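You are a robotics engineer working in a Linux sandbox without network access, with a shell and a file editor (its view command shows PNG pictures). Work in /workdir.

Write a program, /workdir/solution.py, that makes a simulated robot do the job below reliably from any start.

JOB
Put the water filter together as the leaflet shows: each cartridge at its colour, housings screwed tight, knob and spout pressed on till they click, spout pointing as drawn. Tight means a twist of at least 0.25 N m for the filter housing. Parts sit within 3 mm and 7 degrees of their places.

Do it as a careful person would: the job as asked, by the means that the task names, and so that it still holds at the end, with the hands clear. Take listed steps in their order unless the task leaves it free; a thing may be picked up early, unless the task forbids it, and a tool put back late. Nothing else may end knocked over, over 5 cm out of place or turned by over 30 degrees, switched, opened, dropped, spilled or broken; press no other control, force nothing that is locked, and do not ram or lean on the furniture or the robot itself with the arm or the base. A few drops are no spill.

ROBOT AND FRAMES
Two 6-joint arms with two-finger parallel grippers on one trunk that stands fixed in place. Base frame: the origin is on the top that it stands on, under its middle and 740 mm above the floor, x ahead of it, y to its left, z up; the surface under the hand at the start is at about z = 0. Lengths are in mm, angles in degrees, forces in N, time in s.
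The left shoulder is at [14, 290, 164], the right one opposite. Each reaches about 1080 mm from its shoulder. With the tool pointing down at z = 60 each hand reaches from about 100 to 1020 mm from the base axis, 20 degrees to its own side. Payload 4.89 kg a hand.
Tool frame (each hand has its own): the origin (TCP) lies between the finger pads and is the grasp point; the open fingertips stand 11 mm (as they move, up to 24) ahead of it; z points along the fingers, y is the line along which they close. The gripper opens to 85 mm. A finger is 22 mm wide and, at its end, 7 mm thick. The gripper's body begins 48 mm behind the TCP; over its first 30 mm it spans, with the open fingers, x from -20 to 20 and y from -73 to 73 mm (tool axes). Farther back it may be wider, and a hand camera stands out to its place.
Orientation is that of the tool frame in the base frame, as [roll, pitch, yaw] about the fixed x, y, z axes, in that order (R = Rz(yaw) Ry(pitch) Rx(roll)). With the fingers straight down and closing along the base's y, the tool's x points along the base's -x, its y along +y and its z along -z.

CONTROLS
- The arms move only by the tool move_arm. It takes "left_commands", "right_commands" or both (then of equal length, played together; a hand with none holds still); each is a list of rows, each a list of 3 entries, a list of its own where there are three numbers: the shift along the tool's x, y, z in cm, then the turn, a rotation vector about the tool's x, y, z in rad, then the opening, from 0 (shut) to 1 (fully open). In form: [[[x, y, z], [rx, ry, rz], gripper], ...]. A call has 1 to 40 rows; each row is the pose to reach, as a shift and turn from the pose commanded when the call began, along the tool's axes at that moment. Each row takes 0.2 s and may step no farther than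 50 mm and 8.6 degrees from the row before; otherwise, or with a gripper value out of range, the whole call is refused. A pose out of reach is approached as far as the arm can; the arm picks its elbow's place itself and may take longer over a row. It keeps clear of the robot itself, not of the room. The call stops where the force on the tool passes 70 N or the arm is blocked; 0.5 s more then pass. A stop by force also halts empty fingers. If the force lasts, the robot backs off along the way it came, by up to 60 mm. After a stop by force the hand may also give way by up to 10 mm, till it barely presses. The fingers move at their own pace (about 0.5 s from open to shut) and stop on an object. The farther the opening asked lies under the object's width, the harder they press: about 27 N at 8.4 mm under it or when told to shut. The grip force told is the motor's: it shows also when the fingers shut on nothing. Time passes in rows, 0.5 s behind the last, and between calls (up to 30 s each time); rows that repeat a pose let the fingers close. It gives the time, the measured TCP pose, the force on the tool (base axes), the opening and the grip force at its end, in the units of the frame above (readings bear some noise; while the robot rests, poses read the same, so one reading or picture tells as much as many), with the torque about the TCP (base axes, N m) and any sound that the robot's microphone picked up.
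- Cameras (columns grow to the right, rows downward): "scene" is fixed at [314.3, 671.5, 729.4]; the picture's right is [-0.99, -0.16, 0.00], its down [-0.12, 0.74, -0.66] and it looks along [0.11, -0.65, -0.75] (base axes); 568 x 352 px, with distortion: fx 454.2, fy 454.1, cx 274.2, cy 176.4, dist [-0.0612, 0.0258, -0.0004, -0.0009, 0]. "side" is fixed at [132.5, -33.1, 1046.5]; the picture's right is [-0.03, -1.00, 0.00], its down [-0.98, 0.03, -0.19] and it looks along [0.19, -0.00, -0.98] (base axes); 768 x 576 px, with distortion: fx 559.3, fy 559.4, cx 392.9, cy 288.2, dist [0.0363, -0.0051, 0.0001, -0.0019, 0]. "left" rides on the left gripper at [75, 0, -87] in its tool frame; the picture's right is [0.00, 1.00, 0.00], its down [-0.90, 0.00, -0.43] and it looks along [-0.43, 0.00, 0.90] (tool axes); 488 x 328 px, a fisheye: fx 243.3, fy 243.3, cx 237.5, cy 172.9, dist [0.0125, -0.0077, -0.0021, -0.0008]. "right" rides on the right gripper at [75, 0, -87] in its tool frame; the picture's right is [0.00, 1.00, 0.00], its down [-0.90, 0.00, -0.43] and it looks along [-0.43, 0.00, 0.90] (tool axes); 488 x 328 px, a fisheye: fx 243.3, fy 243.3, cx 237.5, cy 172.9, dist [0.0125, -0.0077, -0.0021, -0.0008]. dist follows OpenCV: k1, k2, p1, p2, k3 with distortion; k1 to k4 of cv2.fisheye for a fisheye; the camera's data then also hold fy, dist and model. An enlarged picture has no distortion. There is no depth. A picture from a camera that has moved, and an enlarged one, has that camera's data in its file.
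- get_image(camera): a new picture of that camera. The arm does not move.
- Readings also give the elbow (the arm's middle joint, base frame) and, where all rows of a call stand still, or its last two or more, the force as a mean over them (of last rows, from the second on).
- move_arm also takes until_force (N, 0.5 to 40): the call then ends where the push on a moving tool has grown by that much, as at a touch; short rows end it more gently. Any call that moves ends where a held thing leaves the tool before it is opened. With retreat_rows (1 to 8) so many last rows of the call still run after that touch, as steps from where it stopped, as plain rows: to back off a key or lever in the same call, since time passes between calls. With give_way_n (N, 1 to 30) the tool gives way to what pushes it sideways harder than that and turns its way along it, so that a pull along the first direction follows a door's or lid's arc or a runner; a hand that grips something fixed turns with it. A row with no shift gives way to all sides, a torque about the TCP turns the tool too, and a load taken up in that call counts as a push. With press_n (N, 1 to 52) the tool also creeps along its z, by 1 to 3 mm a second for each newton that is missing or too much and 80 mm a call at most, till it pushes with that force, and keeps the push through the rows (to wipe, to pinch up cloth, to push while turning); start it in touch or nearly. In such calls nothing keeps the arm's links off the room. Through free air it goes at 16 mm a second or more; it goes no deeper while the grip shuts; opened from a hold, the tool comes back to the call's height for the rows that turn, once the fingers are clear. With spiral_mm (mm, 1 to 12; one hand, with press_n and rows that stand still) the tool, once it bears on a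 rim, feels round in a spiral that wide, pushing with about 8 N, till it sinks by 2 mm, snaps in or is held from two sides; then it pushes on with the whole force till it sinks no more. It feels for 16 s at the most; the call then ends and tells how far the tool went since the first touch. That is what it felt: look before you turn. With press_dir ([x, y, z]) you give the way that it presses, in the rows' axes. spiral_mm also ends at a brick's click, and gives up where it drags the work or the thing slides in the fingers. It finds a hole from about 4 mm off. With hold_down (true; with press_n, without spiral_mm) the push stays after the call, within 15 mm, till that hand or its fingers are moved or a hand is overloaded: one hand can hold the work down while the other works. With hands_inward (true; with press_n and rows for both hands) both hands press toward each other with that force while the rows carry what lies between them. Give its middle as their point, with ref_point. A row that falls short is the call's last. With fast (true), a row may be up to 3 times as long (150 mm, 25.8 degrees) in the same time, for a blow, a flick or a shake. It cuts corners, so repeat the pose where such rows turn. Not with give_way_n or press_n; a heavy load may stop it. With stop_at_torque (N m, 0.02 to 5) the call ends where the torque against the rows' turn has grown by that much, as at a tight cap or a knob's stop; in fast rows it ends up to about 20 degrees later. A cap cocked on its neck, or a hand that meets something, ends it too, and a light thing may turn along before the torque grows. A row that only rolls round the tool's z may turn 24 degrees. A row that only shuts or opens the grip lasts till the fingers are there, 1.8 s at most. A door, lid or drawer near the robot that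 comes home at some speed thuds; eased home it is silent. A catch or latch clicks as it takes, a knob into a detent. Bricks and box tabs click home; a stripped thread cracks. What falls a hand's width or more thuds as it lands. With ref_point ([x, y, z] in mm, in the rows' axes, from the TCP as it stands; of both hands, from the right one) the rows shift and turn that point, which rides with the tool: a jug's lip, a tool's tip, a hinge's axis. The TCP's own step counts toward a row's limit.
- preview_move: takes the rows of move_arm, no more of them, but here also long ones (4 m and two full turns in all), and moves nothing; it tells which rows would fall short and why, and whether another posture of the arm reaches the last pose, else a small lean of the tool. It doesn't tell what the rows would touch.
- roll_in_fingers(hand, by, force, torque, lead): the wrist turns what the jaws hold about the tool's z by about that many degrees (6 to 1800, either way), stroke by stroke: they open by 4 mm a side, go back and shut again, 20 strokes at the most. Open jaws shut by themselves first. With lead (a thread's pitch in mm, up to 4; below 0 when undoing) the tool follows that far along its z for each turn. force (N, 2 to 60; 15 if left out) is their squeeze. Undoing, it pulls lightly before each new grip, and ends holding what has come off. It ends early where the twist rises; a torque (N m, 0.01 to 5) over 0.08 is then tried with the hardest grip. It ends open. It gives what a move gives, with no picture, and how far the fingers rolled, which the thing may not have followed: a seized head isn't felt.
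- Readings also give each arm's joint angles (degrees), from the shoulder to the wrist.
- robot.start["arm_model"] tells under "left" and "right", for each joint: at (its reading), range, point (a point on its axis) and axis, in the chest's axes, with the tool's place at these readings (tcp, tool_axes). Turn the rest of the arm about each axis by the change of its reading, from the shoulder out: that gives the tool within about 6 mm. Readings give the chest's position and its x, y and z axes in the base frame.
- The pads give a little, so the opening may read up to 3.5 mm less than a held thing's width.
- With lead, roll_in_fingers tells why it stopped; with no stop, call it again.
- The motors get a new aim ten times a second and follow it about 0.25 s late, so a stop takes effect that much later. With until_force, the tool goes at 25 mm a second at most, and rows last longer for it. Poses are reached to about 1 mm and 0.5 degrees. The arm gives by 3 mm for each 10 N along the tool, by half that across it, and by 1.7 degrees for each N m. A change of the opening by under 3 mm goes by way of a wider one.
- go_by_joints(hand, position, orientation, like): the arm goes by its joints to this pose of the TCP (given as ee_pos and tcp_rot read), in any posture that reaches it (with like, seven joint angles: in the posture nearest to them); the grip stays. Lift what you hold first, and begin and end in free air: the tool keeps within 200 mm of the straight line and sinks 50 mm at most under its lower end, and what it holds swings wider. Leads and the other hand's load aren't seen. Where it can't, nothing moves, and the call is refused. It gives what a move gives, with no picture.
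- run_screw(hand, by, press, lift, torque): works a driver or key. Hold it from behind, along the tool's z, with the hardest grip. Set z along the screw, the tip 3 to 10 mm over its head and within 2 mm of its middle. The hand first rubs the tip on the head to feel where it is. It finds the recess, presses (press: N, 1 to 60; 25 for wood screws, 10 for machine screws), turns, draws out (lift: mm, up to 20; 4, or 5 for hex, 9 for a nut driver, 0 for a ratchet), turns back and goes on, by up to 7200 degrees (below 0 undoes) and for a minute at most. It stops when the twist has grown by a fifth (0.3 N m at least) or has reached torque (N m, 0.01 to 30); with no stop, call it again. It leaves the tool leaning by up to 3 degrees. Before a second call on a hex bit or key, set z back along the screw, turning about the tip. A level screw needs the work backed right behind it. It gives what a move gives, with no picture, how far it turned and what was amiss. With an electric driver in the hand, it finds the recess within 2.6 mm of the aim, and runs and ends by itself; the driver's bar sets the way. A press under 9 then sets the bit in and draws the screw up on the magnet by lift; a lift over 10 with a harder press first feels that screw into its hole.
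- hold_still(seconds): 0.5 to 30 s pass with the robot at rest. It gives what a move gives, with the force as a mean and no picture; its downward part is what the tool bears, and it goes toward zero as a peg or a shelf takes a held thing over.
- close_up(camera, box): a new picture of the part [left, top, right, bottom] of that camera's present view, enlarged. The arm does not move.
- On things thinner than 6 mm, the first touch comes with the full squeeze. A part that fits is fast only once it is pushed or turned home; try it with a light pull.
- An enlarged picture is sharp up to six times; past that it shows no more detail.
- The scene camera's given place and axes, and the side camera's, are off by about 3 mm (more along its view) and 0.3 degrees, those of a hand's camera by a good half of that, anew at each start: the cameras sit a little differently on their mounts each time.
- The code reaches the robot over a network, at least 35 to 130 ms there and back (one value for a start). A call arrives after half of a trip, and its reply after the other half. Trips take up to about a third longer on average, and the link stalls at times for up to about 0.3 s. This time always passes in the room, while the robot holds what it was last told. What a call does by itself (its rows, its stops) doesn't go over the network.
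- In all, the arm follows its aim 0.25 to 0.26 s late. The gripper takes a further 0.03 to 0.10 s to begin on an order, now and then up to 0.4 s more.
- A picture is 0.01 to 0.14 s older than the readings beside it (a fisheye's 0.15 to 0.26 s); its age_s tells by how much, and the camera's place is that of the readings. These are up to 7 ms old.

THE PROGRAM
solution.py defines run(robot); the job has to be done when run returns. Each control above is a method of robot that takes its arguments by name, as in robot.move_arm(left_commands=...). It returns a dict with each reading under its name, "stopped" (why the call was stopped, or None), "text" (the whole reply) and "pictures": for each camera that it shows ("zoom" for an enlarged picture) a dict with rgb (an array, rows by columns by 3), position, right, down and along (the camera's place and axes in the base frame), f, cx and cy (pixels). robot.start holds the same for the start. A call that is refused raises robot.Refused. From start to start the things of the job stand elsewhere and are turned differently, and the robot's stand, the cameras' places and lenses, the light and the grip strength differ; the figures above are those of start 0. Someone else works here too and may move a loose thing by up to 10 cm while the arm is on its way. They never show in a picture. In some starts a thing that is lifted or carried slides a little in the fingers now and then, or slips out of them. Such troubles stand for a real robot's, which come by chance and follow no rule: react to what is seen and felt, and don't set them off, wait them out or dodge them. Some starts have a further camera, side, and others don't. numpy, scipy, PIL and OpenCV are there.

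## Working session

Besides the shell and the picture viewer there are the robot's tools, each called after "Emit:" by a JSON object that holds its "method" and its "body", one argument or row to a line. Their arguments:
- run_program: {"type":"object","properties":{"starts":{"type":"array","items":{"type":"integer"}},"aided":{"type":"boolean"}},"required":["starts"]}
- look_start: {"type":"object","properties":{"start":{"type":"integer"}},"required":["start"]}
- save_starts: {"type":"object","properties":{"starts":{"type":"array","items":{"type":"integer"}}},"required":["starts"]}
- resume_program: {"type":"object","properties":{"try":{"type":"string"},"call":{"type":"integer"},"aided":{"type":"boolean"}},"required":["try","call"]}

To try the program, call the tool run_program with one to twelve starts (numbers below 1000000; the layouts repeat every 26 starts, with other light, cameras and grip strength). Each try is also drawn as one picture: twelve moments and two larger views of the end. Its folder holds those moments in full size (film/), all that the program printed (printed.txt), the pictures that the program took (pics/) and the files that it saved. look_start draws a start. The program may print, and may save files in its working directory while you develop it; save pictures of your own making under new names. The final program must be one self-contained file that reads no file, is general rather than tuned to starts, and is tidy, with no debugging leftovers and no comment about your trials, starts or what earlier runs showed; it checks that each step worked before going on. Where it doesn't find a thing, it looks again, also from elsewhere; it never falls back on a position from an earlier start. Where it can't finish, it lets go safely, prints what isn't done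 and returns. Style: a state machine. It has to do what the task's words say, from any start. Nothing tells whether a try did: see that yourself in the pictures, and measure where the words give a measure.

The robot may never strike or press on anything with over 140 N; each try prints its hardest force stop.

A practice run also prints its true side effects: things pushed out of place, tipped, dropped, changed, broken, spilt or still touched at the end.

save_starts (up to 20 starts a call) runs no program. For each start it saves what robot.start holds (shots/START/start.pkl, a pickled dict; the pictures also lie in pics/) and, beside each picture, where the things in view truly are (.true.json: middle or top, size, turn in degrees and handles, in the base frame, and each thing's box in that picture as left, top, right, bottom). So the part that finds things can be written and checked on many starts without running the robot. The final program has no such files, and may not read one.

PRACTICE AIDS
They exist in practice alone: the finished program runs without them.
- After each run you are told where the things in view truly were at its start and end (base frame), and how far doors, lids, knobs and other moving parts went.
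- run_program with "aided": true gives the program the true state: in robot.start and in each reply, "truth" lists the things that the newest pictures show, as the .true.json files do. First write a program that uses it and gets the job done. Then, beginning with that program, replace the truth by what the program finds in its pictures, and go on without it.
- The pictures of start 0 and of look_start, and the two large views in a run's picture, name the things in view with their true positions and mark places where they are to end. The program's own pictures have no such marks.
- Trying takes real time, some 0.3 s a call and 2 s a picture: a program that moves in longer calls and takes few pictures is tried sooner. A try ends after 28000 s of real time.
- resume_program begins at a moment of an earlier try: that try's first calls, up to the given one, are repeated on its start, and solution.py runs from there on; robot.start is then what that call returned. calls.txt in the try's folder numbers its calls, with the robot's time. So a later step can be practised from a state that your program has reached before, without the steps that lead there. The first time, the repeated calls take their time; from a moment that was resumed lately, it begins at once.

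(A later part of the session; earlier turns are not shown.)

```bash
cd /workdir && mkdir -p dev && python3 -c "
import numpy, scipy, cv2, PIL; print(numpy.__version__, scipy.__version__, cv2.__version__, PIL.__version__)
try:
    import matplotlib; print('mpl')
except Exception as e: print(e)
"
cat > dev/lay.py <<'E'
import pickle,json,glob,os,numpy as np
for s in sorted(int(x) for x in os.listdir('shots')):
    d=pickle.load(open(f'shots/{s}/start.pkl','rb'))
    th={}
    for f in glob.glob(f'shots/{s}/pics/*.true.json'):
        for t in json.load(open(f))['things']:
            th[(t['name'],tuple(t['centre']))]=t
    print('== start',s,list(d['pictures']),d['left_ee_pos'],d['right_ee_pos'],d['left_tcp_rot'],d['right_tcp_rot'],d['chest position'])
    print('   scene',d['pictures']['scene']['position'],d['pictures']['scene']['along'], 'side', d['pictures']['side']['position'] if 'side' in d['pictures'] else None)
    for k in sorted(th):
        t=th[k]; print('    ',t['name'],t['centre'],t['size'],t['yaw'],t['tilt'],t['foot_top_z'], {a:b for a,b in t.items() if a not in('name','centre','size','yaw','tilt','foot_top_z','box')} or '')
E
python3 dev/lay.py | head -330
```

```text
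2.3.5 1.16.1 4.12.0 12.3.0
No module named 'matplotlib'
== start 0 ['scene', 'right', 'left', 'side'] [596.0, 89.9, 288.3] [497.2, -260.1, 318.6] [-180.0, 0.0, 180.0] [-180.0, 0.0, 180.0] [-0.0, 0.1, 164.1]
   scene [314.3 671.5 729.4] [ 0.1056 -0.6539 -0.7492] side [ 132.5  -33.1 1046.5]
     carbon cartridge [513.0, 152.0, 45.0] [36.0, 36.0, 90.0] 80.0 0 [0.0, 90.0] 
     filter housing [257.0, -235.0, 59.0] [55.0, 55.0, 117.0] 13.0 0 [0.0, 117.0] 
     filter housing [266.0, -335.0, 59.0] [55.0, 55.0, 117.0] -7.0 0 [0.0, 117.0] 
     filter housing [368.0, -203.0, 59.0] [55.0, 55.0, 117.0] -31.0 0 [0.0, 117.0] 
     filter seal [230.0, 134.0, 20.0] [56.0, 56.0, 4.0] 110.0 0 [18.0, 22.0] 
     filter seal [256.0, 64.0, 20.0] [56.0, 56.0, 4.0] 110.0 0 [18.0, 22.0] 
     filter seal [281.0, -7.0, 20.0] [56.0, 56.0, 4.0] 110.0 0 [18.0, 22.0] 
     filter spout [448.0, -347.0, 101.0] [76.0, 21.0, 162.0] -60.0 1 [19.0, 183.0] 
     filter tap knob [292.0, -147.0, 12.0] [26.0, 26.0, 24.0] -73.0 0 [0.0, 24.0] 
     mineral cartridge [368.0, 237.0, 45.0] [36.0, 36.0, 90.0] -97.0 0 [0.0, 90.0] 
     sediment cartridge [355.0, 342.0, 45.0] [36.0, 36.0, 90.0] 109.0 0 [0.0, 90.0] 
     spout holder [433.0, -322.0, 23.0] [80.0, 80.0, 46.0] -85.0 0 [0.0, 46.0] 
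     tall plate hoop [464.0, -580.0, 64.0] [107.0, 12.0, 111.0] -90.0 2 [8.0, 119.0] 
     tall plate hoop [506.0, -580.0, 64.0] [107.0, 12.0, 111.0] -90.0 2 [8.0, 119.0] 
     water filter base [413.0, 30.0, 32.0] [340.0, 121.0, 63.0] -90.0 0 [0.0, 63.0] 
     water filter leaflet [661.0, 55.0, 133.0] [420.0, 193.0, 265.0] -91.0 0 [0.0, 265.0] 
== start 1 ['scene', 'right', 'left', 'side'] [535.2, 168.2, 329.0] [534.1, -303.5, 282.6] [180.0, 0.0, 180.0] [180.0, 0.0, 180.0] [-0.0, 0.0, 164.0]
   scene [  72.1 -755.5  670.6] [ 0.2347  0.7441 -0.6255] side [ 142.  -262.3 1060.6]
     carbon cartridge [364.0, 296.0, 45.0] [36.0, 36.0, 90.0] -101.0 0 [0.0, 90.0] 
     filter housing [204.0, -219.0, 59.0] [55.0, 55.0, 117.0] 5.0 0 [0.0, 117.0] 
     filter housing [290.0, -166.0, 59.0] [55.0, 55.0, 117.0] -64.0 0 [0.0, 117.0] 
     filter housing [326.0, -338.0, 59.0] [55.0, 55.0, 117.0] 22.0 0 [0.0, 117.0] 
     filter seal [225.0, 42.0, 20.0] [56.0, 56.0, 4.0] 70.0 0 [18.0, 22.0] 
     filter seal [250.0, 113.0, 20.0] [56.0, 56.0, 4.0] 70.0 0 [18.0, 22.0] 
     filter seal [276.0, 183.0, 20.0] [56.0, 56.0, 4.0] 70.0 0 [18.0, 22.0] 
     filter spout [495.0, -338.0, 101.0] [76.0, 21.0, 162.0] -71.0 1 [19.0, 183.0] 
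     filter tap knob [166.0, -60.0, 12.0] [26.0, 26.0, 24.0] -107.0 0 [0.0, 24.0] 
     mineral cartridge [426.0, 365.0, 45.0] [36.0, 36.0, 90.0] -71.0 0 [0.0, 90.0] 
     sediment cartridge [459.0, 297.0, 45.0] [36.0, 36.0, 90.0] -116.0 0 [0.0, 90.0] 
     spout holder [486.0, -310.0, 23.0] [80.0, 80.0, 46.0] -96.0 0 [0.0, 46.0] 
     tall plate hoop [422.0, -580.0, 64.0] [107.0, 12.0, 111.0] -90.0 2 [8.0, 119.0] 
     tall plate hoop [464.0, -580.0, 64.0] [107.0, 12.0, 111.0] -90.0 2 [8.0, 119.0] 
     tall plate hoop [506.0, -580.0, 64.0] [107.0, 12.0, 111.0] -90.0 2 [8.0, 119.0] 
     water filter leaflet [631.0, 15.0, 133.0] [420.0, 193.0, 265.0] -83.0 0 [0.0, 265.0] 
== start 2 ['scene', 'right', 'left', 'side'] [602.1, 380.4, 315.1] [540.8, -149.3, 321.0] [180.0, 0.0, 180.0] [-180.0, 0.0, 180.0] [0.1, -0.0, 164.0]
   scene [  95.6 -686.7  643.5] [ 0.3506  0.7342 -0.5814] side [  -6.4 -128.9 1026. ]
     carbon cartridge [584.0, 423.0, 45.0] [36.0, 36.0, 90.0] -154.0 0 [0.0, 90.0] 
     filter housing [247.0, -111.0, 59.0] [55.0, 55.0, 117.0] 94.0 0 [0.0, 117.0] 
     filter housing [367.0, -249.0, 59.0] [55.0, 55.0, 117.0] 120.0 0 [0.0, 117.0] 
     filter housing [375.0, -149.0, 59.0] [55.0, 55.0, 117.0] 125.0 0 [0.0, 117.0] 
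     filter seal [198.0, 79.0, 20.0] [56.0, 56.0, 4.0] 61.0 0 [18.0, 22.0] 
     filter seal [235.0, 144.0, 20.0] [56.0, 56.0, 4.0] 61.0 0 [18.0, 22.0] 
     filter seal [272.0, 210.0, 20.0] [56.0, 56.0, 4.0] 61.0 0 [18.0, 22.0] 
     filter spout [549.0, -219.0, 101.0] [76.0, 21.0, 162.0] -39.0 1 [19.0, 183.0] 
     filter tap knob [306.0, -11.0, 12.0] [26.0, 26.0, 24.0] 164.0 0 [0.0, 24.0] 
     mineral cartridge [293.0, 376.0, 45.0] [36.0, 36.0, 90.0] 126.0 0 [0.0, 90.0] 
     sediment cartridge [435.0, 365.0, 45.0] [36.0, 36.0, 90.0] -126.0 0 [0.0, 90.0] 
     spout holder [526.0, -201.0, 23.0] [80.0, 80.0, 46.0] -64.0 0 [0.0, 46.0] 
     tall plate hoop [422.0, -480.0, 64.0] [107.0, 12.0, 111.0] -90.0 2 [8.0, 119.0] 
     tall plate hoop [464.0, -480.0, 64.0] [107.0, 12.0, 111.0] -90.0 2 [8.0, 119.0] 
     tall plate hoop [506.0, -480.0, 64.0] [107.0, 12.0, 111.0] -90.0 2 [8.0, 119.0] 
     water filter leaflet [638.0, 146.0, 133.0] [420.0, 193.0, 265.0] -90.0 0 [0.0, 265.0] 
== start 3 ['scene', 'right', 'left', 'side'] [557.1, 277.0, 338.5] [538.1, -159.3, 321.4] [-180.0, 0.0, -180.0] [-180.0, 0.0, 180.0] [0.1, 0.1, 163.9]
   scene [-485.2 -801.7 1402.8] [ 0.4762  0.4975 -0.7251] side [  89.3   55.1 1086. ]
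     carbon cartridge [463.0, 318.0, 45.0] [36.0, 36.0, 90.0] -68.0 0 [0.0, 90.0] 
     filter housing [217.0, -166.0, 59.0] [55.0, 55.0, 117.0] 51.0 0 [0.0, 117.0] 
     filter housing [271.0, -305.0, 59.0] [55.0, 55.0, 117.0] 21.0 0 [0.0, 117.0] 
     filter housing [323.0, -177.0, 59.0] [55.0, 55.0, 117.0] 79.0 0 [0.0, 117.0] 
     filter seal [184.0, 41.0, 20.0] [56.0, 56.0, 4.0] 81.0 0 [18.0, 22.0] 
     filter seal [196.0, 115.0, 20.0] [56.0, 56.0, 4.0] 81.0 0 [18.0, 22.0] 
     filter seal [209.0, 189.0, 20.0] [56.0, 56.0, 4.0] 81.0 0 [18.0, 22.0] 
     filter spout [475.0, -278.0, 101.0] [76.0, 21.0, 162.0] -71.0 1 [19.0, 183.0] 
     filter tap knob [116.0, -45.0, 12.0] [26.0, 26.0, 24.0] 155.0 0 [0.0, 24.0] 
     mineral cartridge [344.0, 313.0, 45.0] [36.0, 36.0, 90.0] -95.0 0 [0.0, 90.0] 
     sediment cartridge [476.0, 439.0, 45.0] [36.0, 36.0, 90.0] 20.0 0 [0.0, 90.0] 
     spout holder [466.0, -251.0, 23.0] [80.0, 80.0, 46.0] -96.0 0 [0.0, 46.0] 
     tall plate hoop [456.0, -530.0, 64.0] [107.0, 12.0, 111.0] -90.0 2 [8.0, 119.0] 
     water filter base [363.0, 80.0, 32.0] [340.0, 121.0, 63.0] -90.0 0 [0.0, 63.0] 
     water filter leaflet [619.0, 100.0, 133.0] [420.0, 193.0, 265.0] -90.0 0 [0.0, 265.0] 
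== start 4 ['scene', 'right', 'left', 'side'] [441.6, 434.5, 313.1] [473.8, -31.6, 353.2] [-180.0, 0.0, -180.0] [180.0, 0.0, 180.0] [-0.3, -0.0, 163.9]
   scene [116.9 936.2 651.7] [ 0.2218 -0.8064 -0.5482] side [  70.1   78.3 1067.8]
     carbon cartridge [506.0, 386.0, 45.0] [36.0, 36.0, 90.0] 169.0 0 [0.0, 90.0] 
     filter housing [203.0, -86.0, 59.0] [55.0, 55.0, 117.0] -62.0 0 [0.0, 117.0] 
     filter housing [296.0, -131.0, 59.0] [55.0, 55.0, 117.0] 110.0 0 [0.0, 117.0] 
     filter housing [383.0, -73.0, 59.0] [55.0, 55.0, 117.0] -173.0 0 [0.0, 117.0] 
     filter seal [275.0, 162.0, 20.0] [56.0, 56.0, 4.0] 90.0 0 [18.0, 22.0] 
     filter seal [275.0, 237.0, 20.0] [56.0, 56.0, 4.0] 90.0 0 [18.0, 22.0] 
     filter seal [275.0, 312.0, 20.0] [56.0, 56.0, 4.0] 90.0 0 [18.0, 22.0] 
     filter spout [581.0, -111.0, 101.0] [76.0, 21.0, 162.0] -87.0 1 [19.0, 183.0] 
     filter tap knob [265.0, 10.0, 12.0] [26.0, 26.0, 24.0] 170.0 0 [0.0, 24.0] 
     mineral cartridge [440.0, 398.0, 45.0] [36.0, 36.0, 90.0] 166.0 0 [0.0, 90.0] 
     seal board [275.0, 237.0, 9.0] [230.0, 70.0, 18.0] -90.0 0 [0.0, 18.0] 
     sediment cartridge [450.0, 488.0, 45.0] [36.0, 36.0, 90.0] 30.0 0 [0.0, 90.0] 
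     spout holder [580.0, -82.0, 23.0] [80.0, 80.0, 46.0] -112.0 0 [0.0, 46.0] 
     water filter base [413.0, 180.0, 32.0] [340.0, 121.0, 63.0] -90.0 0 [0.0, 63.0] 
     water filter leaflet [663.0, 230.0, 133.0] [420.0, 193.0, 265.0] -90.0 0 [0.0, 265.0] 
== start 5 ['scene', 'right', 'left', 'side'] [600.0, 264.3, 299.9] [543.1, -140.9, 323.5] [180.0, 0.0, 180.0] [180.0, 0.0, -180.0] [-0.0, 0.1, 164.1]
   scene [ 53.4 770.2 649.3] [ 0.2784 -0.7614 -0.5854] side [ -29.6  -26.  1005.6]
     carbon cartridge [400.0, 325.0, 45.0] [36.0, 36.0, 90.0] 149.0 0 [0.0, 90.0] 
     filter housing [207.0, -190.0, 59.0] [55.0, 55.0, 117.0] 105.0 0 [0.0, 117.0] 
     filter housing [292.0, -286.0, 59.0] [55.0, 55.0, 117.0] -2.0 0 [0.0, 117.0] 
     filter housing [301.0, -156.0, 59.0] [55.0, 55.0, 117.0] -72.0 0 [0.0, 117.0] 
     filter seal [203.0, 235.0, 20.0] [56.0, 56.0, 4.0] 104.0 0 [18.0, 22.0] 
     filter seal [221.0, 162.0, 20.0] [56.0, 56.0, 4.0] 104.0 0 [18.0, 22.0] 
     filter seal [239.0, 89.0, 20.0] [56.0, 56.0, 4.0] 104.0 0 [18.0, 22.0] 
     filter spout [452.0, -258.0, 101.0] [76.0, 21.0, 162.0] -100.0 1 [19.0, 183.0] 
     filter tap knob [163.0, -45.0, 12.0] [26.0, 26.0, 24.0] -90.0 0 [0.0, 24.0] 
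     mineral cartridge [209.0, 323.0, 45.0] [36.0, 36.0, 90.0] 82.0 0 [0.0, 90.0] 
     sediment cartridge [376.0, 409.0, 45.0] [36.0, 36.0, 90.0] -38.0 0 [0.0, 90.0] 
     spout holder [457.0, -230.0, 23.0] [80.0, 80.0, 46.0] -125.0 0 [0.0, 46.0] 
     water filter base [363.0, 80.0, 32.0] [340.0, 121.0, 63.0] -90.0 0 [0.0, 63.0] 
     water filter leaflet [598.0, 225.0, 133.0] [420.0, 193.0, 265.0] -88.0 0 [0.0, 265.0] 
== start 6 ['scene', 'right', 'left', 'side'] [592.1, 243.1, 324.4] [544.5, -135.0, 330.2] [-180.0, 0.0, -180.0] [180.0, 0.0, -180.0] [-0.0, 0.0, 164.0]
   scene [ 248.5 -678.   647.9] [-0.0506  0.7871 -0.6148] side [  37.9 -188.2 1026.8]
     carbon cartridge [351.0, 408.0, 45.0] [36.0, 36.0, 90.0] -99.0 0 [0.0, 90.0] 
     filter housing [112.0, -161.0, 59.0] [55.0, 55.0, 117.0] -129.0 0 [0.0, 117.0] 
     filter housing [209.0, -284.0, 59.0] [55.0, 55.0, 117.0] -155.0 0 [0.0, 117.0] 
     filter housing [266.0, -188.0, 59.0] [55.0, 55.0, 117.0] 162.0 0 [0.0, 117.0] 
     filter seal [139.0, 208.0, 20.0] [56.0, 56.0, 4.0] 96.0 0 [18.0, 22.0] 
     filter seal [147.0, 133.0, 20.0] [56.0, 56.0, 4.0] 96.0 0 [18.0, 22.0] 
     filter seal [155.0, 58.0, 20.0] [56.0, 56.0, 4.0] 96.0 0 [18.0, 22.0] 
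     filter spout [386.0, -210.0, 101.0] [76.0, 21.0, 162.0] -87.0 1 [19.0, 183.0] 
     filter tap knob [170.0, -21.0, 12.0] [26.0, 26.0, 24.0] -61.0 0 [0.0, 24.0] 
     mineral cartridge [139.0, 315.0, 45.0] [36.0, 36.0, 90.0] -156.0 0 [0.0, 90.0] 
     sediment cartridge [192.0, 506.0, 45.0] [36.0, 36.0, 90.0] -105.0 0 [0.0, 90.0] 
     spout holder [385.0, -181.0, 23.0] [80.0, 80.0, 46.0] -112.0 0 [0.0, 46.0] 
     water filter base [313.0, 80.0, 32.0] [340.0, 121.0, 63.0] -90.0 0 [0.0, 63.0] 
     water filter leaflet [560.0, 40.0, 133.0] [420.0, 193.0, 265.0] -93.0 0 [0.0, 265.0] 
== start 7 ['scene', 'right', 'left', 'side'] [549.1, 481.8, 324.0] [474.6, 2.9, 342.4] [180.0, 0.0, -180.0] [180.0, 0.0, -180.0] [-0.2, -0.2, 164.0]
   scene [ -94.  -272.3  895.6] [ 0.4962  0.4353 -0.7512] side [ 212.1  220.4 1098.3]
     carbon cartridge [499.0, 406.0, 45.0] [36.0, 36.0, 90.0] -95.0 0 [0.0, 90.0] 
     filter housing [281.0, -13.0, 59.0] [55.0, 55.0, 117.0] -94.0 0 [0.0, 117.0] 
     filter housing [305.0, -150.0, 59.0] [55.0, 55.0, 117.0] 136.0 0 [0.0, 117.0] 
     filter housing [409.0, -55.0, 59.0] [55.0, 55.0, 117.0] 91.0 0 [0.0, 117.0] 
     filter seal [259.0, 277.0, 20.0] [56.0, 56.0, 4.0] 94.0 0 [18.0, 22.0] 
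     filter seal [264.0, 203.0, 20.0] [56.0, 56.0, 4.0] 94.0 0 [18.0, 22.0] 
     filter seal [268.0, 128.0, 20.0] [56.0, 56.0, 4.0] 94.0 0 [18.0, 22.0] 
     filter spout [522.0, -175.0, 101.0] [76.0, 21.0, 162.0] -87.0 1 [19.0, 183.0] 
     filter tap knob [269.0, 51.0, 12.0] [26.0, 26.0, 24.0] 118.0 0 [0.0, 24.0] 
     mineral cartridge [297.0, 401.0, 45.0] [36.0, 36.0, 90.0] 172.0 0 [0.0, 90.0] 
     seal board [264.0, 203.0, 9.0] [230.0, 70.0, 18.0] -86.0 0 [0.0, 18.0] 
     sediment cartridge [339.0, 529.0, 45.0] [36.0, 36.0, 90.0] 56.0 0 [0.0, 90.0] 
     spout holder [520.0, -146.0, 23.0] [80.0, 80.0, 46.0] -112.0 0 [0.0, 46.0] 
     water filter base [413.0, 180.0, 32.0] [340.0, 121.0, 63.0] -90.0 0 [0.0, 63.0] 
     water filter leaflet [630.0, 152.0, 133.0] [420.0, 193.0, 265.0] -85.0 0 [0.0, 265.0] 
== start 8 ['scene', 'right', 'left', 'side'] [589.5, 355.2, 269.4] [546.7, -126.0, 310.0] [180.0, 0.0, -180.0] [-180.0, 0.0, 180.0] [0.0, 0.1, 164.2]
   scene [ -70.  1231.3 1331.3] [ 0.2035 -0.6861 -0.6985] side [ -92.6  -20.1 1066.4]
     carbon cartridge [522.0, 202.0, 45.0] [36.0, 36.0, 90.0] 154.0 0 [0.0, 90.0] 
     filter housing [131.0, -65.0, 59.0] [55.0, 55.0, 117.0] 70.0 0 [0.0, 117.0] 
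     filter housing [386.0, -106.0, 59.0] [55.0, 55.0, 117.0] 121.0 0 [0.0, 117.0] 
     filter housing [431.0, -293.0, 59.0] [55.0, 55.0, 117.0] -35.0 0 [0.0, 117.0] 
     filter seal [215.0, 51.0, 20.0] [56.0, 56.0, 4.0] 73.0 0 [18.0, 22.0] 
     filter seal [237.0, 123.0, 20.0] [56.0, 56.0, 4.0] 73.0 0 [18.0, 22.0] 
     filter seal [258.0, 195.0, 20.0] [56.0, 56.0, 4.0] 73.0 0 [18.0, 22.0] 
     filter spout [574.0, -204.0, 101.0] [76.0, 21.0, 162.0] -73.0 1 [19.0, 183.0] 
     filter tap knob [230.0, -39.0, 12.0] [26.0, 26.0, 24.0] 59.0 0 [0.0, 24.0] 
     mineral cartridge [307.0, 357.0, 45.0] [36.0, 36.0, 90.0] 30.0 0 [0.0, 90.0] 
     sediment cartridge [477.0, 363.0, 45.0] [36.0, 36.0, 90.0] -105.0 0 [0.0, 90.0] 
     spout holder [565.0, -177.0, 23.0] [80.0, 80.0, 46.0] -98.0 0 [0.0, 46.0] 
     tall plate hoop [464.0, -480.0, 64.0] [107.0, 12.0, 111.0] -90.0 2 [8.0, 119.0] 
     tall plate hoop [506.0, -480.0, 64.0] [107.0, 12.0, 111.0] -90.0 2 [8.0, 119.0] 
     water filter base [413.0, 130.0, 32.0] [340.0, 121.0, 63.0] -90.0 0 [0.0, 63.0] 
     water filter leaflet [666.0, 119.0, 133.0] [420.0, 193.0, 265.0] -91.0 0 [0.0, 265.0] 
== start 9 ['scene', 'right', 'left', 'side'] [518.2, 215.3, 304.4] [530.7, -181.9, 354.9] [-180.0, 0.0, -180.0] [180.0, 0.0, 180.0] [-0.0, -0.1, 164.0]
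   scene [ 216.9 -767.1  642.8] [ 0.1335  0.8006 -0.5842] side [  77.8   -9.4 1068.8]
     carbon cartridge [380.0, 315.0, 45.0] [36.0, 36.0, 90.0] -133.0 0 [0.0, 90.0] 
     filter housing [255.0, -201.0, 59.0] [55.0, 55.0, 117.0] 42.0 0 [0.0, 117.0] 
     filter housing [317.0, -345.0, 59.0] [55.0, 55.0, 117.0] -178.0 0 [0.0, 117.0] 
     filter housing [352.0, -150.0, 59.0] [55.0, 55.0, 117.0] 87.0 0 [0.0, 117.0] 
     filter seal [178.0, 41.0, 20.0] [56.0, 56.0, 4.0] 78.0 0 [18.0, 22.0] 
     filter seal [194.0, 115.0, 20.0] [56.0, 56.0, 4.0] 78.0 0 [18.0, 22.0] 
     filter seal [209.0, 188.0, 20.0] [56.0, 56.0, 4.0] 78.0 0 [18.0, 22.0] 
     filter spout [458.0, -225.0, 101.0] [76.0, 21.0, 162.0] -89.0 1 [19.0, 183.0] 
     filter tap knob [89.0, 48.0, 12.0] [26.0, 26.0, 24.0] 81.0 0 [0.0, 24.0] 
     mineral cartridge [297.0, 349.0, 45.0] [36.0, 36.0, 90.0] 6.0 0 [0.0, 90.0] 
     sediment cartridge [474.0, 353.0, 45.0] [36.0, 36.0, 90.0] 133.0 0 [0.0, 90.0] 
     spout holder [458.0, -196.0, 23.0] [80.0, 80.0, 46.0] -114.0 0 [0.0, 46.0] 
     tall plate hoop [456.0, -530.0, 64.0] [107.0, 12.0, 111.0] -90.0 2 [8.0, 119.0] 
     water filter base [363.0, 80.0, 32.0] [340.0, 121.0, 63.0] -90.0 0 [0.0, 63.0] 
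     water filter leaflet [619.0, 100.0, 133.0] [420.0, 193.0, 265.0] -90.0 0 [0.0, 265.0] 
== start 10 ['scene', 'right', 'left', 'side'] [652.8, 79.8, 273.9] [516.3, -455.8, 263.2] [180.0, 0.0, -180.0] [180.0, 0.0, 180.0] [0.2, -0.0, 164.1]
   scene [366.7 671.6 677.3] [ 0.0795 -0.7296 -0.6792] side [ 121.8 -136.2 1057.6]
     carbon cartridge [512.0, 155.0, 45.0] [36.0, 36.0, 90.0] -149.0 0 [0.0, 90.0] 
     filter housing [277.0, -325.0, 59.0] [55.0, 55.0, 117.0] 88.0 0 [0.0, 117.0] 
     filter housing [365.0, -204.0, 59.0] [55.0, 55.0, 117.0] 70.0 0 [0.0, 117.0] 
     filter housing [414.0, -326.0, 59.0] [55.0, 55.0, 117.0] 33.0 0 [0.0, 117.0] 
     filter seal [223.0, 73.0, 20.0] [56.0, 56.0, 4.0] 107.0 0 [18.0, 22.0] 
     filter seal [244.0, 2.0, 20.0] [56.0, 56.0, 4.0] 107.0 0 [18.0, 22.0] 
     filter seal [266.0, -70.0, 20.0] [56.0, 56.0, 4.0] 107.0 0 [18.0, 22.0] 
     filter spout [520.0, -342.0, 101.0] [76.0, 21.0, 162.0] -93.0 1 [19.0, 183.0] 
     filter tap knob [276.0, -211.0, 12.0] [26.0, 26.0, 24.0] 77.0 0 [0.0, 24.0] 
     low plate hoop [378.0, -580.0, 46.0] [107.0, 12.0, 76.0] -90.0 0 [8.0, 84.0] 
     mineral cartridge [284.0, 223.0, 45.0] [36.0, 36.0, 90.0] -140.0 0 [0.0, 90.0] 
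     sediment cartridge [419.0, 291.0, 45.0] [36.0, 36.0, 90.0] 78.0 0 [0.0, 90.0] 
     tall plate hoop [422.0, -580.0, 64.0] [107.0, 12.0, 111.0] -90.0 2 [8.0, 119.0] 
     tall plate hoop [464.0, -580.0, 64.0] [107.0, 12.0, 111.0] -90.0 2 [8.0, 119.0] 
     tall plate hoop [506.0, -580.0, 64.0] [107.0, 12.0, 111.0] -90.0 2 [8.0, 119.0] 
     water filter leaflet [657.0, 49.0, 133.0] [420.0, 193.0, 265.0] -88.0 0 [0.0, 265.0] 
== start 11 ['scene', 'right', 'left', 'side'] [570.7, 202.0, 300.2] [526.2, -194.5, 327.2] [180.0, 0.0, 180.0] [179.9, 0.0, 180.0] [-0.0, 0.0, 164.1]
   scene [  41.5 -693.1  649.7] [ 0.4263  0.6925 -0.582 ] side [  83.6   65.9 1041.9]
     carbon cartridge [476.0, 298.0, 45.0] [36.0, 36.0, 90.0] -81.0 0 [0.0, 90.0] 
     filter housing [282.0, -129.0, 59.0] [55.0, 55.0, 117.0] 170.0 0 [0.0, 117.0] 
     filter housing [361.0, -337.0, 59.0] [55.0, 55.0, 117.0] 94.0 0 [0.0, 117.0] 
     filter housing [402.0, -134.0, 59.0] [55.0, 55.0, 117.0] 178.0 0 [0.0, 117.0] 
     filter seal [234.0, 21.0, 20.0] [56.0, 56.0, 4.0] 87.0 0 [18.0, 22.0] 
     filter seal [238.0, 96.0, 20.0] [56.0, 56.0, 4.0] 87.0 0 [18.0, 22.0] 
     filter seal [242.0, 171.0, 20.0] [56.0, 56.0, 4.0] 87.0 0 [18.0, 22.0] 
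     filter spout [591.0, -243.0, 101.0] [76.0, 21.0, 162.0] -73.0 1 [19.0, 183.0] 
     filter tap knob [256.0, -55.0, 12.0] [26.0, 26.0, 24.0] 75.0 0 [0.0, 24.0] 
     mineral cartridge [248.0, 300.0, 45.0] [36.0, 36.0, 90.0] -45.0 0 [0.0, 90.0] 
     sediment cartridge [264.0, 372.0, 45.0] [36.0, 36.0, 90.0] 95.0 0 [0.0, 90.0] 
     spout holder [583.0, -215.0, 23.0] [80.0, 80.0, 46.0] -98.0 0 [0.0, 46.0] 
     tall plate hoop [464.0, -530.0, 64.0] [107.0, 12.0, 111.0] -90.0 2 [8.0, 119.0] 
     tall plate hoop [506.0, -530.0, 64.0] [107.0, 12.0, 111.0] -90.0 2 [8.0, 119.0] 
     water filter base [413.0, 80.0, 32.0] [340.0, 121.0, 63.0] -90.0 0 [0.0, 63.0] 
     water filter leaflet [637.0, 71.0, 133.0] [420.0, 193.0, 265.0] -91.0 0 [0.0, 265.0] 
== start 12 ['scene', 'right', 'left', 'side'] [514.9, 223.0, 294.0] [639.0, -340.7, 308.7] [180.0, 0.0, -180.0] [180.0, 0.0, -180.0] [-0.1, 0.0, 164.1]
   scene [ 36.7 778.6 764.4] [ 0.3334 -0.7168 -0.6124] side [-5.0000e-01  7.5600e+01  1.1176e+03]
     carbon cartridge [379.0, 296.0, 45.0] [36.0, 36.0, 90.0] -99.0 0 [0.0, 90.0] 
     filter housing [190.0, -183.0, 59.0] [55.0, 55.0, 117.0] -116.0 0 [0.0, 117.0] 
     filter housing [298.0, -202.0, 59.0] [55.0, 55.0, 117.0] -107.0 0 [0.0, 117.0] 
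     filter housing [308.0, -323.0, 59.0] [55.0, 55.0, 117.0] 70.0 0 [0.0, 117.0] 
     filter seal [258.0, 15.0, 20.0] [56.0, 56.0, 4.0] 90.0 0 [18.0, 22.0] 
     filter seal [259.0, 90.0, 20.0] [56.0, 56.0, 4.0] 90.0 0 [18.0, 22.0] 
     filter seal [259.0, 165.0, 20.0] [56.0, 56.0, 4.0] 90.0 0 [18.0, 22.0] 
     filter spout [615.0, -304.0, 101.0] [76.0, 21.0, 162.0] -62.0 1 [19.0, 183.0] 
     filter tap knob [188.0, -5.0, 12.0] [26.0, 26.0, 24.0] 116.0 0 [0.0, 24.0] 
     mineral cartridge [266.0, 315.0, 45.0] [36.0, 36.0, 90.0] -30.0 0 [0.0, 90.0] 
     sediment cartridge [442.0, 408.0, 45.0] [36.0, 36.0, 90.0] -102.0 0 [0.0, 90.0] 
     spout holder [602.0, -278.0, 23.0] [80.0, 80.0, 46.0] -87.0 0 [0.0, 46.0] 
     tall plate hoop [464.0, -580.0, 64.0] [107.0, 12.0, 111.0] -90.0 2 [8.0, 119.0] 
     tall plate hoop [506.0, -580.0, 64.0] [107.0, 12.0, 111.0] -90.0 2 [8.0, 119.0] 
     water filter base [413.0, 30.0, 32.0] [340.0, 121.0, 63.0] -90.0 0 [0.0, 63.0] 
     water filter leaflet [631.0, 14.0, 133.0] [420.0, 193.0, 265.0] -101.0 0 [0.0, 265.0] 
== start 13 ['scene', 'right', 'left', 'side'] [516.3, 219.3, 336.9] [519.2, -212.9, 350.3] [-180.0, 0.0, -180.0] [180.0, 0.0, 180.0] [-0.0, -0.0, 164.0]
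   scene [  4.3 734.  698.5] [ 0.2802 -0.7266 -0.6273] side [  57.6  -74.9 1045.2]
     carbon cartridge [470.0, 180.0, 45.0] [36.0, 36.0, 90.0] 17.0 0 [0.0, 90.0] 
     filter housing [165.0, -157.0, 59.0] [55.0, 55.0, 117.0] -131.0 0 [0.0, 117.0] 
     filter housing [311.0, -251.0, 59.0] [55.0, 55.0, 117.0] -14.0 0 [0.0, 117.0] 
     filter housing [372.0, -145.0, 59.0] [55.0, 55.0, 117.0] 93.0 0 [0.0, 117.0] 
     filter seal [186.0, 204.0, 20.0] [56.0, 56.0, 4.0] 110.0 0 [18.0, 22.0] 
     filter seal [211.0, 133.0, 20.0] [56.0, 56.0, 4.0] 110.0 0 [18.0, 22.0] 
     filter seal [236.0, 62.0, 20.0] [56.0, 56.0, 4.0] 110.0 0 [18.0, 22.0] 
     filter spout [498.0, -207.0, 101.0] [76.0, 21.0, 162.0] -63.0 1 [19.0, 183.0] 
     filter tap knob [244.0, -55.0, 12.0] [26.0, 26.0, 24.0] 123.0 0 [0.0, 24.0] 
     mineral cartridge [275.0, 310.0, 45.0] [36.0, 36.0, 90.0] 159.0 0 [0.0, 90.0] 
     sediment cartridge [453.0, 360.0, 45.0] [36.0, 36.0, 90.0] 151.0 0 [0.0, 90.0] 
     spout holder [485.0, -181.0, 23.0] [80.0, 80.0, 46.0] -88.0 0 [0.0, 46.0] 
     tall plate hoop [414.0, -530.0, 64.0] [107.0, 12.0, 111.0] -90.0 2 [8.0, 119.0] 
     tall plate hoop [456.0, -530.0, 64.0] [107.0, 12.0, 111.0] -90.0 2 [8.0, 119.0] 
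     water filter base [363.0, 80.0, 32.0] [340.0, 121.0, 63.0] -90.0 0 [0.0, 63.0] 
     water filter leaflet [619.0, 100.0, 133.0] [420.0, 193.0, 265.0] -90.0 0 [0.0, 265.0] 
== start 14 ['scene', 'right', 'left', 'side'] [553.9, 89.0, 346.3] [664.0, -337.1, 250.4] [180.0, 0.0, -180.0] [-180.0, 0.0, -180.0] [0.0, 0.0, 164.0]
   scene [474.4 684.6 788.2] [-0.196  -0.6138 -0.7648] side [  77.8   48.1 1102.9]
     carbon cartridge [403.0, 272.0, 45.0] [36.0, 36.0, 90.0] -77.0 0 [0.0, 90.0] 
     filter housing [175.0, -221.0, 59.0] [55.0, 55.0, 117.0] -73.0 0 [0.0, 117.0] 
     filter housing [293.0, -305.0, 59.0] [55.0, 55.0, 117.0] 178.0 0 [0.0, 117.0] 
     filter housing [325.0, -217.0, 59.0] [55.0, 55.0, 117.0] 110.0 0 [0.0, 117.0] 
     filter seal [242.0, 127.0, 20.0] [56.0, 56.0, 4.0] 92.0 0 [18.0, 22.0] 
     filter seal [244.0, 52.0, 20.0] [56.0, 56.0, 4.0] 92.0 0 [18.0, 22.0] 
     filter seal [247.0, -23.0, 20.0] [56.0, 56.0, 4.0] 92.0 0 [18.0, 22.0] 
     filter spout [500.0, -359.0, 101.0] [76.0, 21.0, 162.0] -85.0 1 [19.0, 183.0] 
     filter tap knob [114.0, -23.0, 12.0] [26.0, 26.0, 24.0] 123.0 0 [0.0, 24.0] 
     mineral cartridge [247.0, 257.0, 45.0] [36.0, 36.0, 90.0] 83.0 0 [0.0, 90.0] 
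     sediment cartridge [492.0, 342.0, 45.0] [36.0, 36.0, 90.0] 171.0 0 [0.0, 90.0] 
     spout holder [498.0, -330.0, 23.0] [80.0, 80.0, 46.0] -110.0 0 [0.0, 46.0] 
     tall plate hoop [464.0, -580.0, 64.0] [107.0, 12.0, 111.0] -90.0 2 [8.0, 119.0] 
     tall plate hoop [506.0, -580.0, 64.0] [107.0, 12.0, 111.0] -90.0 2 [8.0, 119.0] 
     water filter base [413.0, 30.0, 32.0] [340.0, 121.0, 63.0] -90.0 0 [0.0, 63.0] 
     water filter leaflet [629.0, 5.0, 133.0] [420.0, 193.0, 265.0] -98.0 0 [0.0, 265.0] 
== start 15 ['scene', 'right', 'left', 'side'] [579.5, 220.4, 308.4] [509.0, -235.9, 335.5] [180.0, 0.0, -180.0] [180.0, 0.0, -180.0] [-0.1, -0.1, 164.0]
   scene [-100.3   15.7  842.8] [ 0.4206  0.1109 -0.9004] side [ 172.    17.2 1093.9]
     carbon cartridge [401.0, 351.0, 45.0] [36.0, 36.0, 90.0] 36.0 0 [0.0, 90.0] 
     filter housing [208.0, -211.0, 59.0] [55.0, 55.0, 117.0] -96.0 0 [0.0, 117.0] 
     filter housing [322.0, -278.0, 59.0] [55.0, 55.0, 117.0] -31.0 0 [0.0, 117.0] 
     filter housing [347.0, -125.0, 59.0] [55.0, 55.0, 117.0] 136.0 0 [0.0, 117.0] 
     filter seal [140.0, 2.0, 20.0] [56.0, 56.0, 4.0] 83.0 0 [18.0, 22.0] 
     filter seal [149.0, 77.0, 20.0] [56.0, 56.0, 4.0] 83.0 0 [18.0, 22.0] 
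     filter seal [158.0, 151.0, 20.0] [56.0, 56.0, 4.0] 83.0 0 [18.0, 22.0] 
     filter spout [508.0, -210.0, 101.0] [76.0, 21.0, 162.0] -88.0 1 [19.0, 183.0] 
     filter tap knob [221.0, -133.0, 12.0] [26.0, 26.0, 24.0] 64.0 0 [0.0, 24.0] 
     mineral cartridge [224.0, 413.0, 45.0] [36.0, 36.0, 90.0] -103.0 0 [0.0, 90.0] 
     sediment cartridge [307.0, 507.0, 45.0] [36.0, 36.0, 90.0] -122.0 0 [0.0, 90.0] 
     spout holder [507.0, -181.0, 23.0] [80.0, 80.0, 46.0] -113.0 0 [0.0, 46.0] 
     tall plate hoop [322.0, -480.0, 64.0] [107.0, 12.0, 111.0] -90.0 2 [8.0, 119.0] 
     tall plate hoop [364.0, -480.0, 64.0] [107.0, 12.0, 111.0] -90.0 2 [8.0, 119.0] 
     tall plate hoop [406.0, -480.0, 64.0] [107.0, 12.0, 111.0] -90.0 2 [8.0, 119.0] 
     water filter leaflet [557.0, 180.0, 133.0] [420.0, 193.0, 265.0] -91.0 0 [0.0, 265.0] 
== start 16 ['scene', 'right', 'left', 'side'] [511.0, 231.7, 272.6] [527.7, -190.2, 261.5] [180.0, 0.0, -180.0] [180.0, 0.0, 180.0] [0.0, 0.0, 164.0]
   scene [140.8 752.8 732.2] [ 0.0718 -0.6773 -0.7322] side [  12.4   55.2 1059.1]
     carbon cartridge [305.0, 304.0, 45.0] [36.0, 36.0, 90.0] -119.0 0 [0.0, 90.0] 
     filter housing [85.0, -162.0, 59.0] [55.0, 55.0, 117.0] 158.0 0 [0.0, 117.0] 
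     filter housing [164.0, -262.0, 59.0] [55.0, 55.0, 117.0] 53.0 0 [0.0, 117.0] 
     filter housing [185.0, -141.0, 59.0] [55.0, 55.0, 117.0] 125.0 0 [0.0, 117.0] 
     filter seal [132.0, 214.0, 20.0] [56.0, 56.0, 4.0] 110.0 0 [18.0, 22.0] 
     filter seal [158.0, 144.0, 20.0] [56.0, 56.0, 4.0] 110.0 0 [18.0, 22.0] 
     filter seal [184.0, 73.0, 20.0] [56.0, 56.0, 4.0] 110.0 0 [18.0, 22.0] 
     filter spout [458.0, -159.0, 101.0] [76.0, 21.0, 162.0] -83.0 1 [19.0, 183.0] 
     filter tap knob [197.0, -57.0, 12.0] [26.0, 26.0, 24.0] 56.0 0 [0.0, 24.0] 
     mineral cartridge [253.0, 382.0, 45.0] [36.0, 36.0, 90.0] 87.0 0 [0.0, 90.0] 
     sediment cartridge [331.0, 383.0, 45.0] [36.0, 36.0, 90.0] 134.0 0 [0.0, 90.0] 
     spout holder [454.0, -130.0, 23.0] [80.0, 80.0, 46.0] -108.0 0 [0.0, 46.0] 
     tall plate hoop [364.0, -530.0, 64.0] [107.0, 12.0, 111.0] -90.0 2 [8.0, 119.0] 
     tall plate hoop [406.0, -530.0, 64.0] [107.0, 12.0, 111.0] -90.0 2 [8.0, 119.0] 
     water filter base [313.0, 80.0, 32.0] [340.0, 121.0, 63.0] -90.0 0 [0.0, 63.0] 
     water filter leaflet [518.0, 181.0, 133.0] [420.0, 193.0, 265.0] -84.0 0 [0.0, 265.0] 
== start 17 ['scene', 'right', 'left', 'side'] [534.6, 170.8, 345.0] [643.9, -447.5, 318.1] [-180.0, 0.0, -180.0] [-180.0, 0.0, -180.0] [0.0, -0.1, 164.0]
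   scene [  27.9   -3.8 1185. ] [ 0.2453 -0.0258 -0.9691] side [ 473.  -287.  1524.9]
     carbon cartridge [444.0, 362.0, 45.0] [36.0, 36.0, 90.0] 69.0 0 [0.0, 90.0] 
     filter housing [185.0, -207.0, 59.0] [55.0, 55.0, 117.0] -89.0 0 [0.0, 117.0] 
     filter housing [307.0, -306.0, 59.0] [55.0, 55.0, 117.0] -20.0 0 [0.0, 117.0] 
     filter housing [401.0, -180.0, 59.0] [55.0, 55.0, 117.0] -167.0 0 [0.0, 117.0] 
     filter seal [146.0, 119.0, 20.0] [56.0, 56.0, 4.0] 117.0 0 [18.0, 22.0] 
     filter seal [180.0, 52.0, 20.0] [56.0, 56.0, 4.0] 117.0 0 [18.0, 22.0] 
     filter seal [214.0, -15.0, 20.0] [56.0, 56.0, 4.0] 117.0 0 [18.0, 22.0] 
     filter spout [545.0, -235.0, 101.0] [76.0, 21.0, 162.0] -80.0 1 [19.0, 183.0] 
     filter tap knob [197.0, -118.0, 12.0] [26.0, 26.0, 24.0] -18.0 0 [0.0, 24.0] 
     mineral cartridge [178.0, 241.0, 45.0] [36.0, 36.0, 90.0] -74.0 0 [0.0, 90.0] 
     sediment cartridge [339.0, 352.0, 45.0] [36.0, 36.0, 90.0] 95.0 0 [0.0, 90.0] 
     tall plate hoop [372.0, -530.0, 64.0] [107.0, 12.0, 111.0] -90.0 2 [8.0, 119.0] 
     tall plate hoop [414.0, -530.0, 64.0] [107.0, 12.0, 111.0] -90.0 2 [8.0, 119.0] 
     tall plate hoop [456.0, -530.0, 64.0] [107.0, 12.0, 111.0] -90.0 2 [8.0, 119.0] 
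     water filter base [363.0, 80.0, 32.0] [340.0, 121.0, 63.0] -90.0 0 [0.0, 63.0] 
     water filter leaflet [607.0, 160.0, 133.0] [420.0, 193.0, 265.0] -90.0 0 [0.0, 265.0] 
== start 18 ['scene', 'right', 'left', 'side'] [530.9, 181.5, 308.4] [569.9, -192.7, 321.0] [180.0, 0.0, -180.0] [180.0, 0.0, 180.0] [-0.0, 0.0, 163.9]
   scene [ 503.  -660.2  647.3] [-0.2724  0.7383 -0.6171] side [ 109.7   45.8 1056.6]
     carbon cartridge [436.0, 324.0, 45.0] [36.0, 36.0, 90.0] -54.0 0 [0.0, 90.0] 
     filter housing [153.0, -172.0, 59.0] [55.0, 55.0, 117.0] 42.0 0 [0.0, 117.0] 
     filter housing [312.0, -180.0, 59.0] [55.0, 55.0, 117.0] 55.0 0 [0.0, 117.0] 
     filter housing [334.0, -280.0, 59.0] [55.0, 55.0, 117.0] 167.0 0 [0.0, 117.0] 
     filter seal [210.0, 159.0, 20.0] [56.0, 56.0, 4.0] 102.0 0 [18.0, 22.0] 
     filter seal [226.0, 86.0, 20.0] [56.0, 56.0, 4.0] 102.0 0 [18.0, 22.0] 
     filter seal [241.0, 12.0, 20.0] [56.0, 56.0, 4.0] 102.0 0 [18.0, 22.0] 
     filter spout [445.0, -268.0, 101.0] [76.0, 21.0, 162.0] -60.0 1 [19.0, 183.0] 
     filter tap knob [74.0, 24.0, 12.0] [26.0, 26.0, 24.0] -71.0 0 [0.0, 24.0] 
     mineral cartridge [192.0, 363.0, 45.0] [36.0, 36.0, 90.0] -47.0 0 [0.0, 90.0] 
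     sediment cartridge [286.0, 337.0, 45.0] [36.0, 36.0, 90.0] 21.0 0 [0.0, 90.0] 
     spout holder [431.0, -242.0, 23.0] [80.0, 80.0, 46.0] -85.0 0 [0.0, 46.0] Traceback (most recent call last):
  File "/workdir/dev/lay.py", line 8, in <module>
    print('== start',s,list(d['pictures']),d['left_ee_pos'],d['right_ee_pos'],d['left_tcp_rot'],d['right_tcp_rot'],d['chest position'])
    ~~~~~^^^^^^^^^^^^^^^^^^^^^^^^^^^^^^^^^^^^^^^^^^^^^^^^^^^^^^^^^^^^^^^^^^^^^^^^^^^^^^^^^^^^^^^^^^^^^^^^^^^^^^^^^^^^^^^^^^^^^^^^^^^^^^
BrokenPipeError: [Errno 32] Broken pipe
```

```bash
cd /workdir && python3 dev/lay.py | grep -A1 '^==' | grep -v '^--' | sed -n '37,200p' | cut -c1-150 | grep -v '==' ; python3 dev/lay.py | grep -E 'base|^==' | grep base | awk '{print $4,$5,$10}' | sort | uniq -c
cat > dev/mont.py <<'E'
import sys,cv2,numpy as np
def mont(files,out,cols,w=None,labels=None):
    ims=[cv2.imread(f) if isinstance(f,str) else f for f in files]
    w=w or max(i.shape[1] for i in ims)
    ims=[cv2.resize(i,(w,int(i.shape[0]*w/i.shape[1])),interpolation=cv2.INTER_AREA if w<i.shape[1] else cv2.INTER_CUBIC) for i in ims]
    h=max(i.shape[0] for i in ims)
    rows=(len(ims)+cols-1)//cols
    o=np.zeros((rows*h,cols*w,3),np.uint8)
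    for k,i in enumerate(ims):
        o[k//cols*h:k//cols*h+i.shape[0],k%cols*w:k%cols*w+w]=i
        if labels: cv2.putText(o,str(labels[k]),(k%cols*w+3,k//cols*h+16),0,0.55,(0,0,255),2)
    cv2.imwrite(out,o)
if __name__=='__main__':
    import os
    mont(sys.argv[4:],sys.argv[1],int(sys.argv[2]),int(sys.argv[3]) or None,[os.path.basename(f)[:-4] for f in sys.argv[4:]])
E
python3 -c "
import sys; sys.path.insert(0,'dev')
from mont import mont
mont([f'shots/{s}/pics/000_side.png' for s in range(1,13)],'pics/m1.png',4,500,list(range(1,13)))
mont([f'shots/{s}/pics/000_side.png' for s in range(13,26)],'pics/m2.png',4,500,list(range(13,26)))
mont([f'shots/{s}/pics/000_scene.png' for s in range(0,26)],'pics/m3.png',5,400,list(range(0,26)))
"
```

```text
   scene [ 503.  -660.2  647.3] [-0.2724  0.7383 -0.6171] side [ 109.7   45.8 1056.6]
   scene [-639.5 -757.  1337.7] [ 0.5767  0.4534 -0.6796] side [  17.3  -82.7 1059.8]
   scene [457.4 900.6 724.7] [-0.1525 -0.6939 -0.7037] side [ 134.6  127.1 1081.4]
   scene [ 498.1 -638.3  790.7] [-0.2687  0.6244 -0.7334] side [-589.  -822.7  728.4]
   scene [ 35.9 818.5 734.6] [ 0.3343 -0.7095 -0.6203] side [  77.4  129.2 1094.5]
   scene [ 325.3 -694.6  765.8] [ 0.0297  0.6686 -0.743 ] side [ -43.4  -70.4 1036. ]
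   scene [  41.9  -54.5 1061.9] [ 0.2557  0.1072 -0.9608] side [ 582.7  197.3 1396.2]
   scene [ 221.2 -626.1  688.6] [-0.0877  0.7499 -0.6558] side [  18.1 -151.7 1054. ]
   scene [  16.2 -953.4 1493. ] [ 0.1494  0.5425 -0.8267] side [ 102.3 -176.  1035.7]
   scene [-204.6 -969.1 1519.2] [ 0.3057  0.5375 -0.7859] side [-16.1 866.7 510.5]
   scene [ -67.2   20.4 1046. ] [ 0.3676 -0.0307 -0.9295] side [ 574.2 -170.9 1046. ]
      1 [313.0, 180.0, -90.0
      3 [313.0, 80.0, -90.0
      1 [363.0, 180.0, -90.0
      8 [363.0, 80.0, -90.0
      2 [413.0, 130.0, -90.0
      3 [413.0, 180.0, -90.0
      5 [413.0, 30.0, -90.0
      1 [413.0, 80.0, -90.0
```

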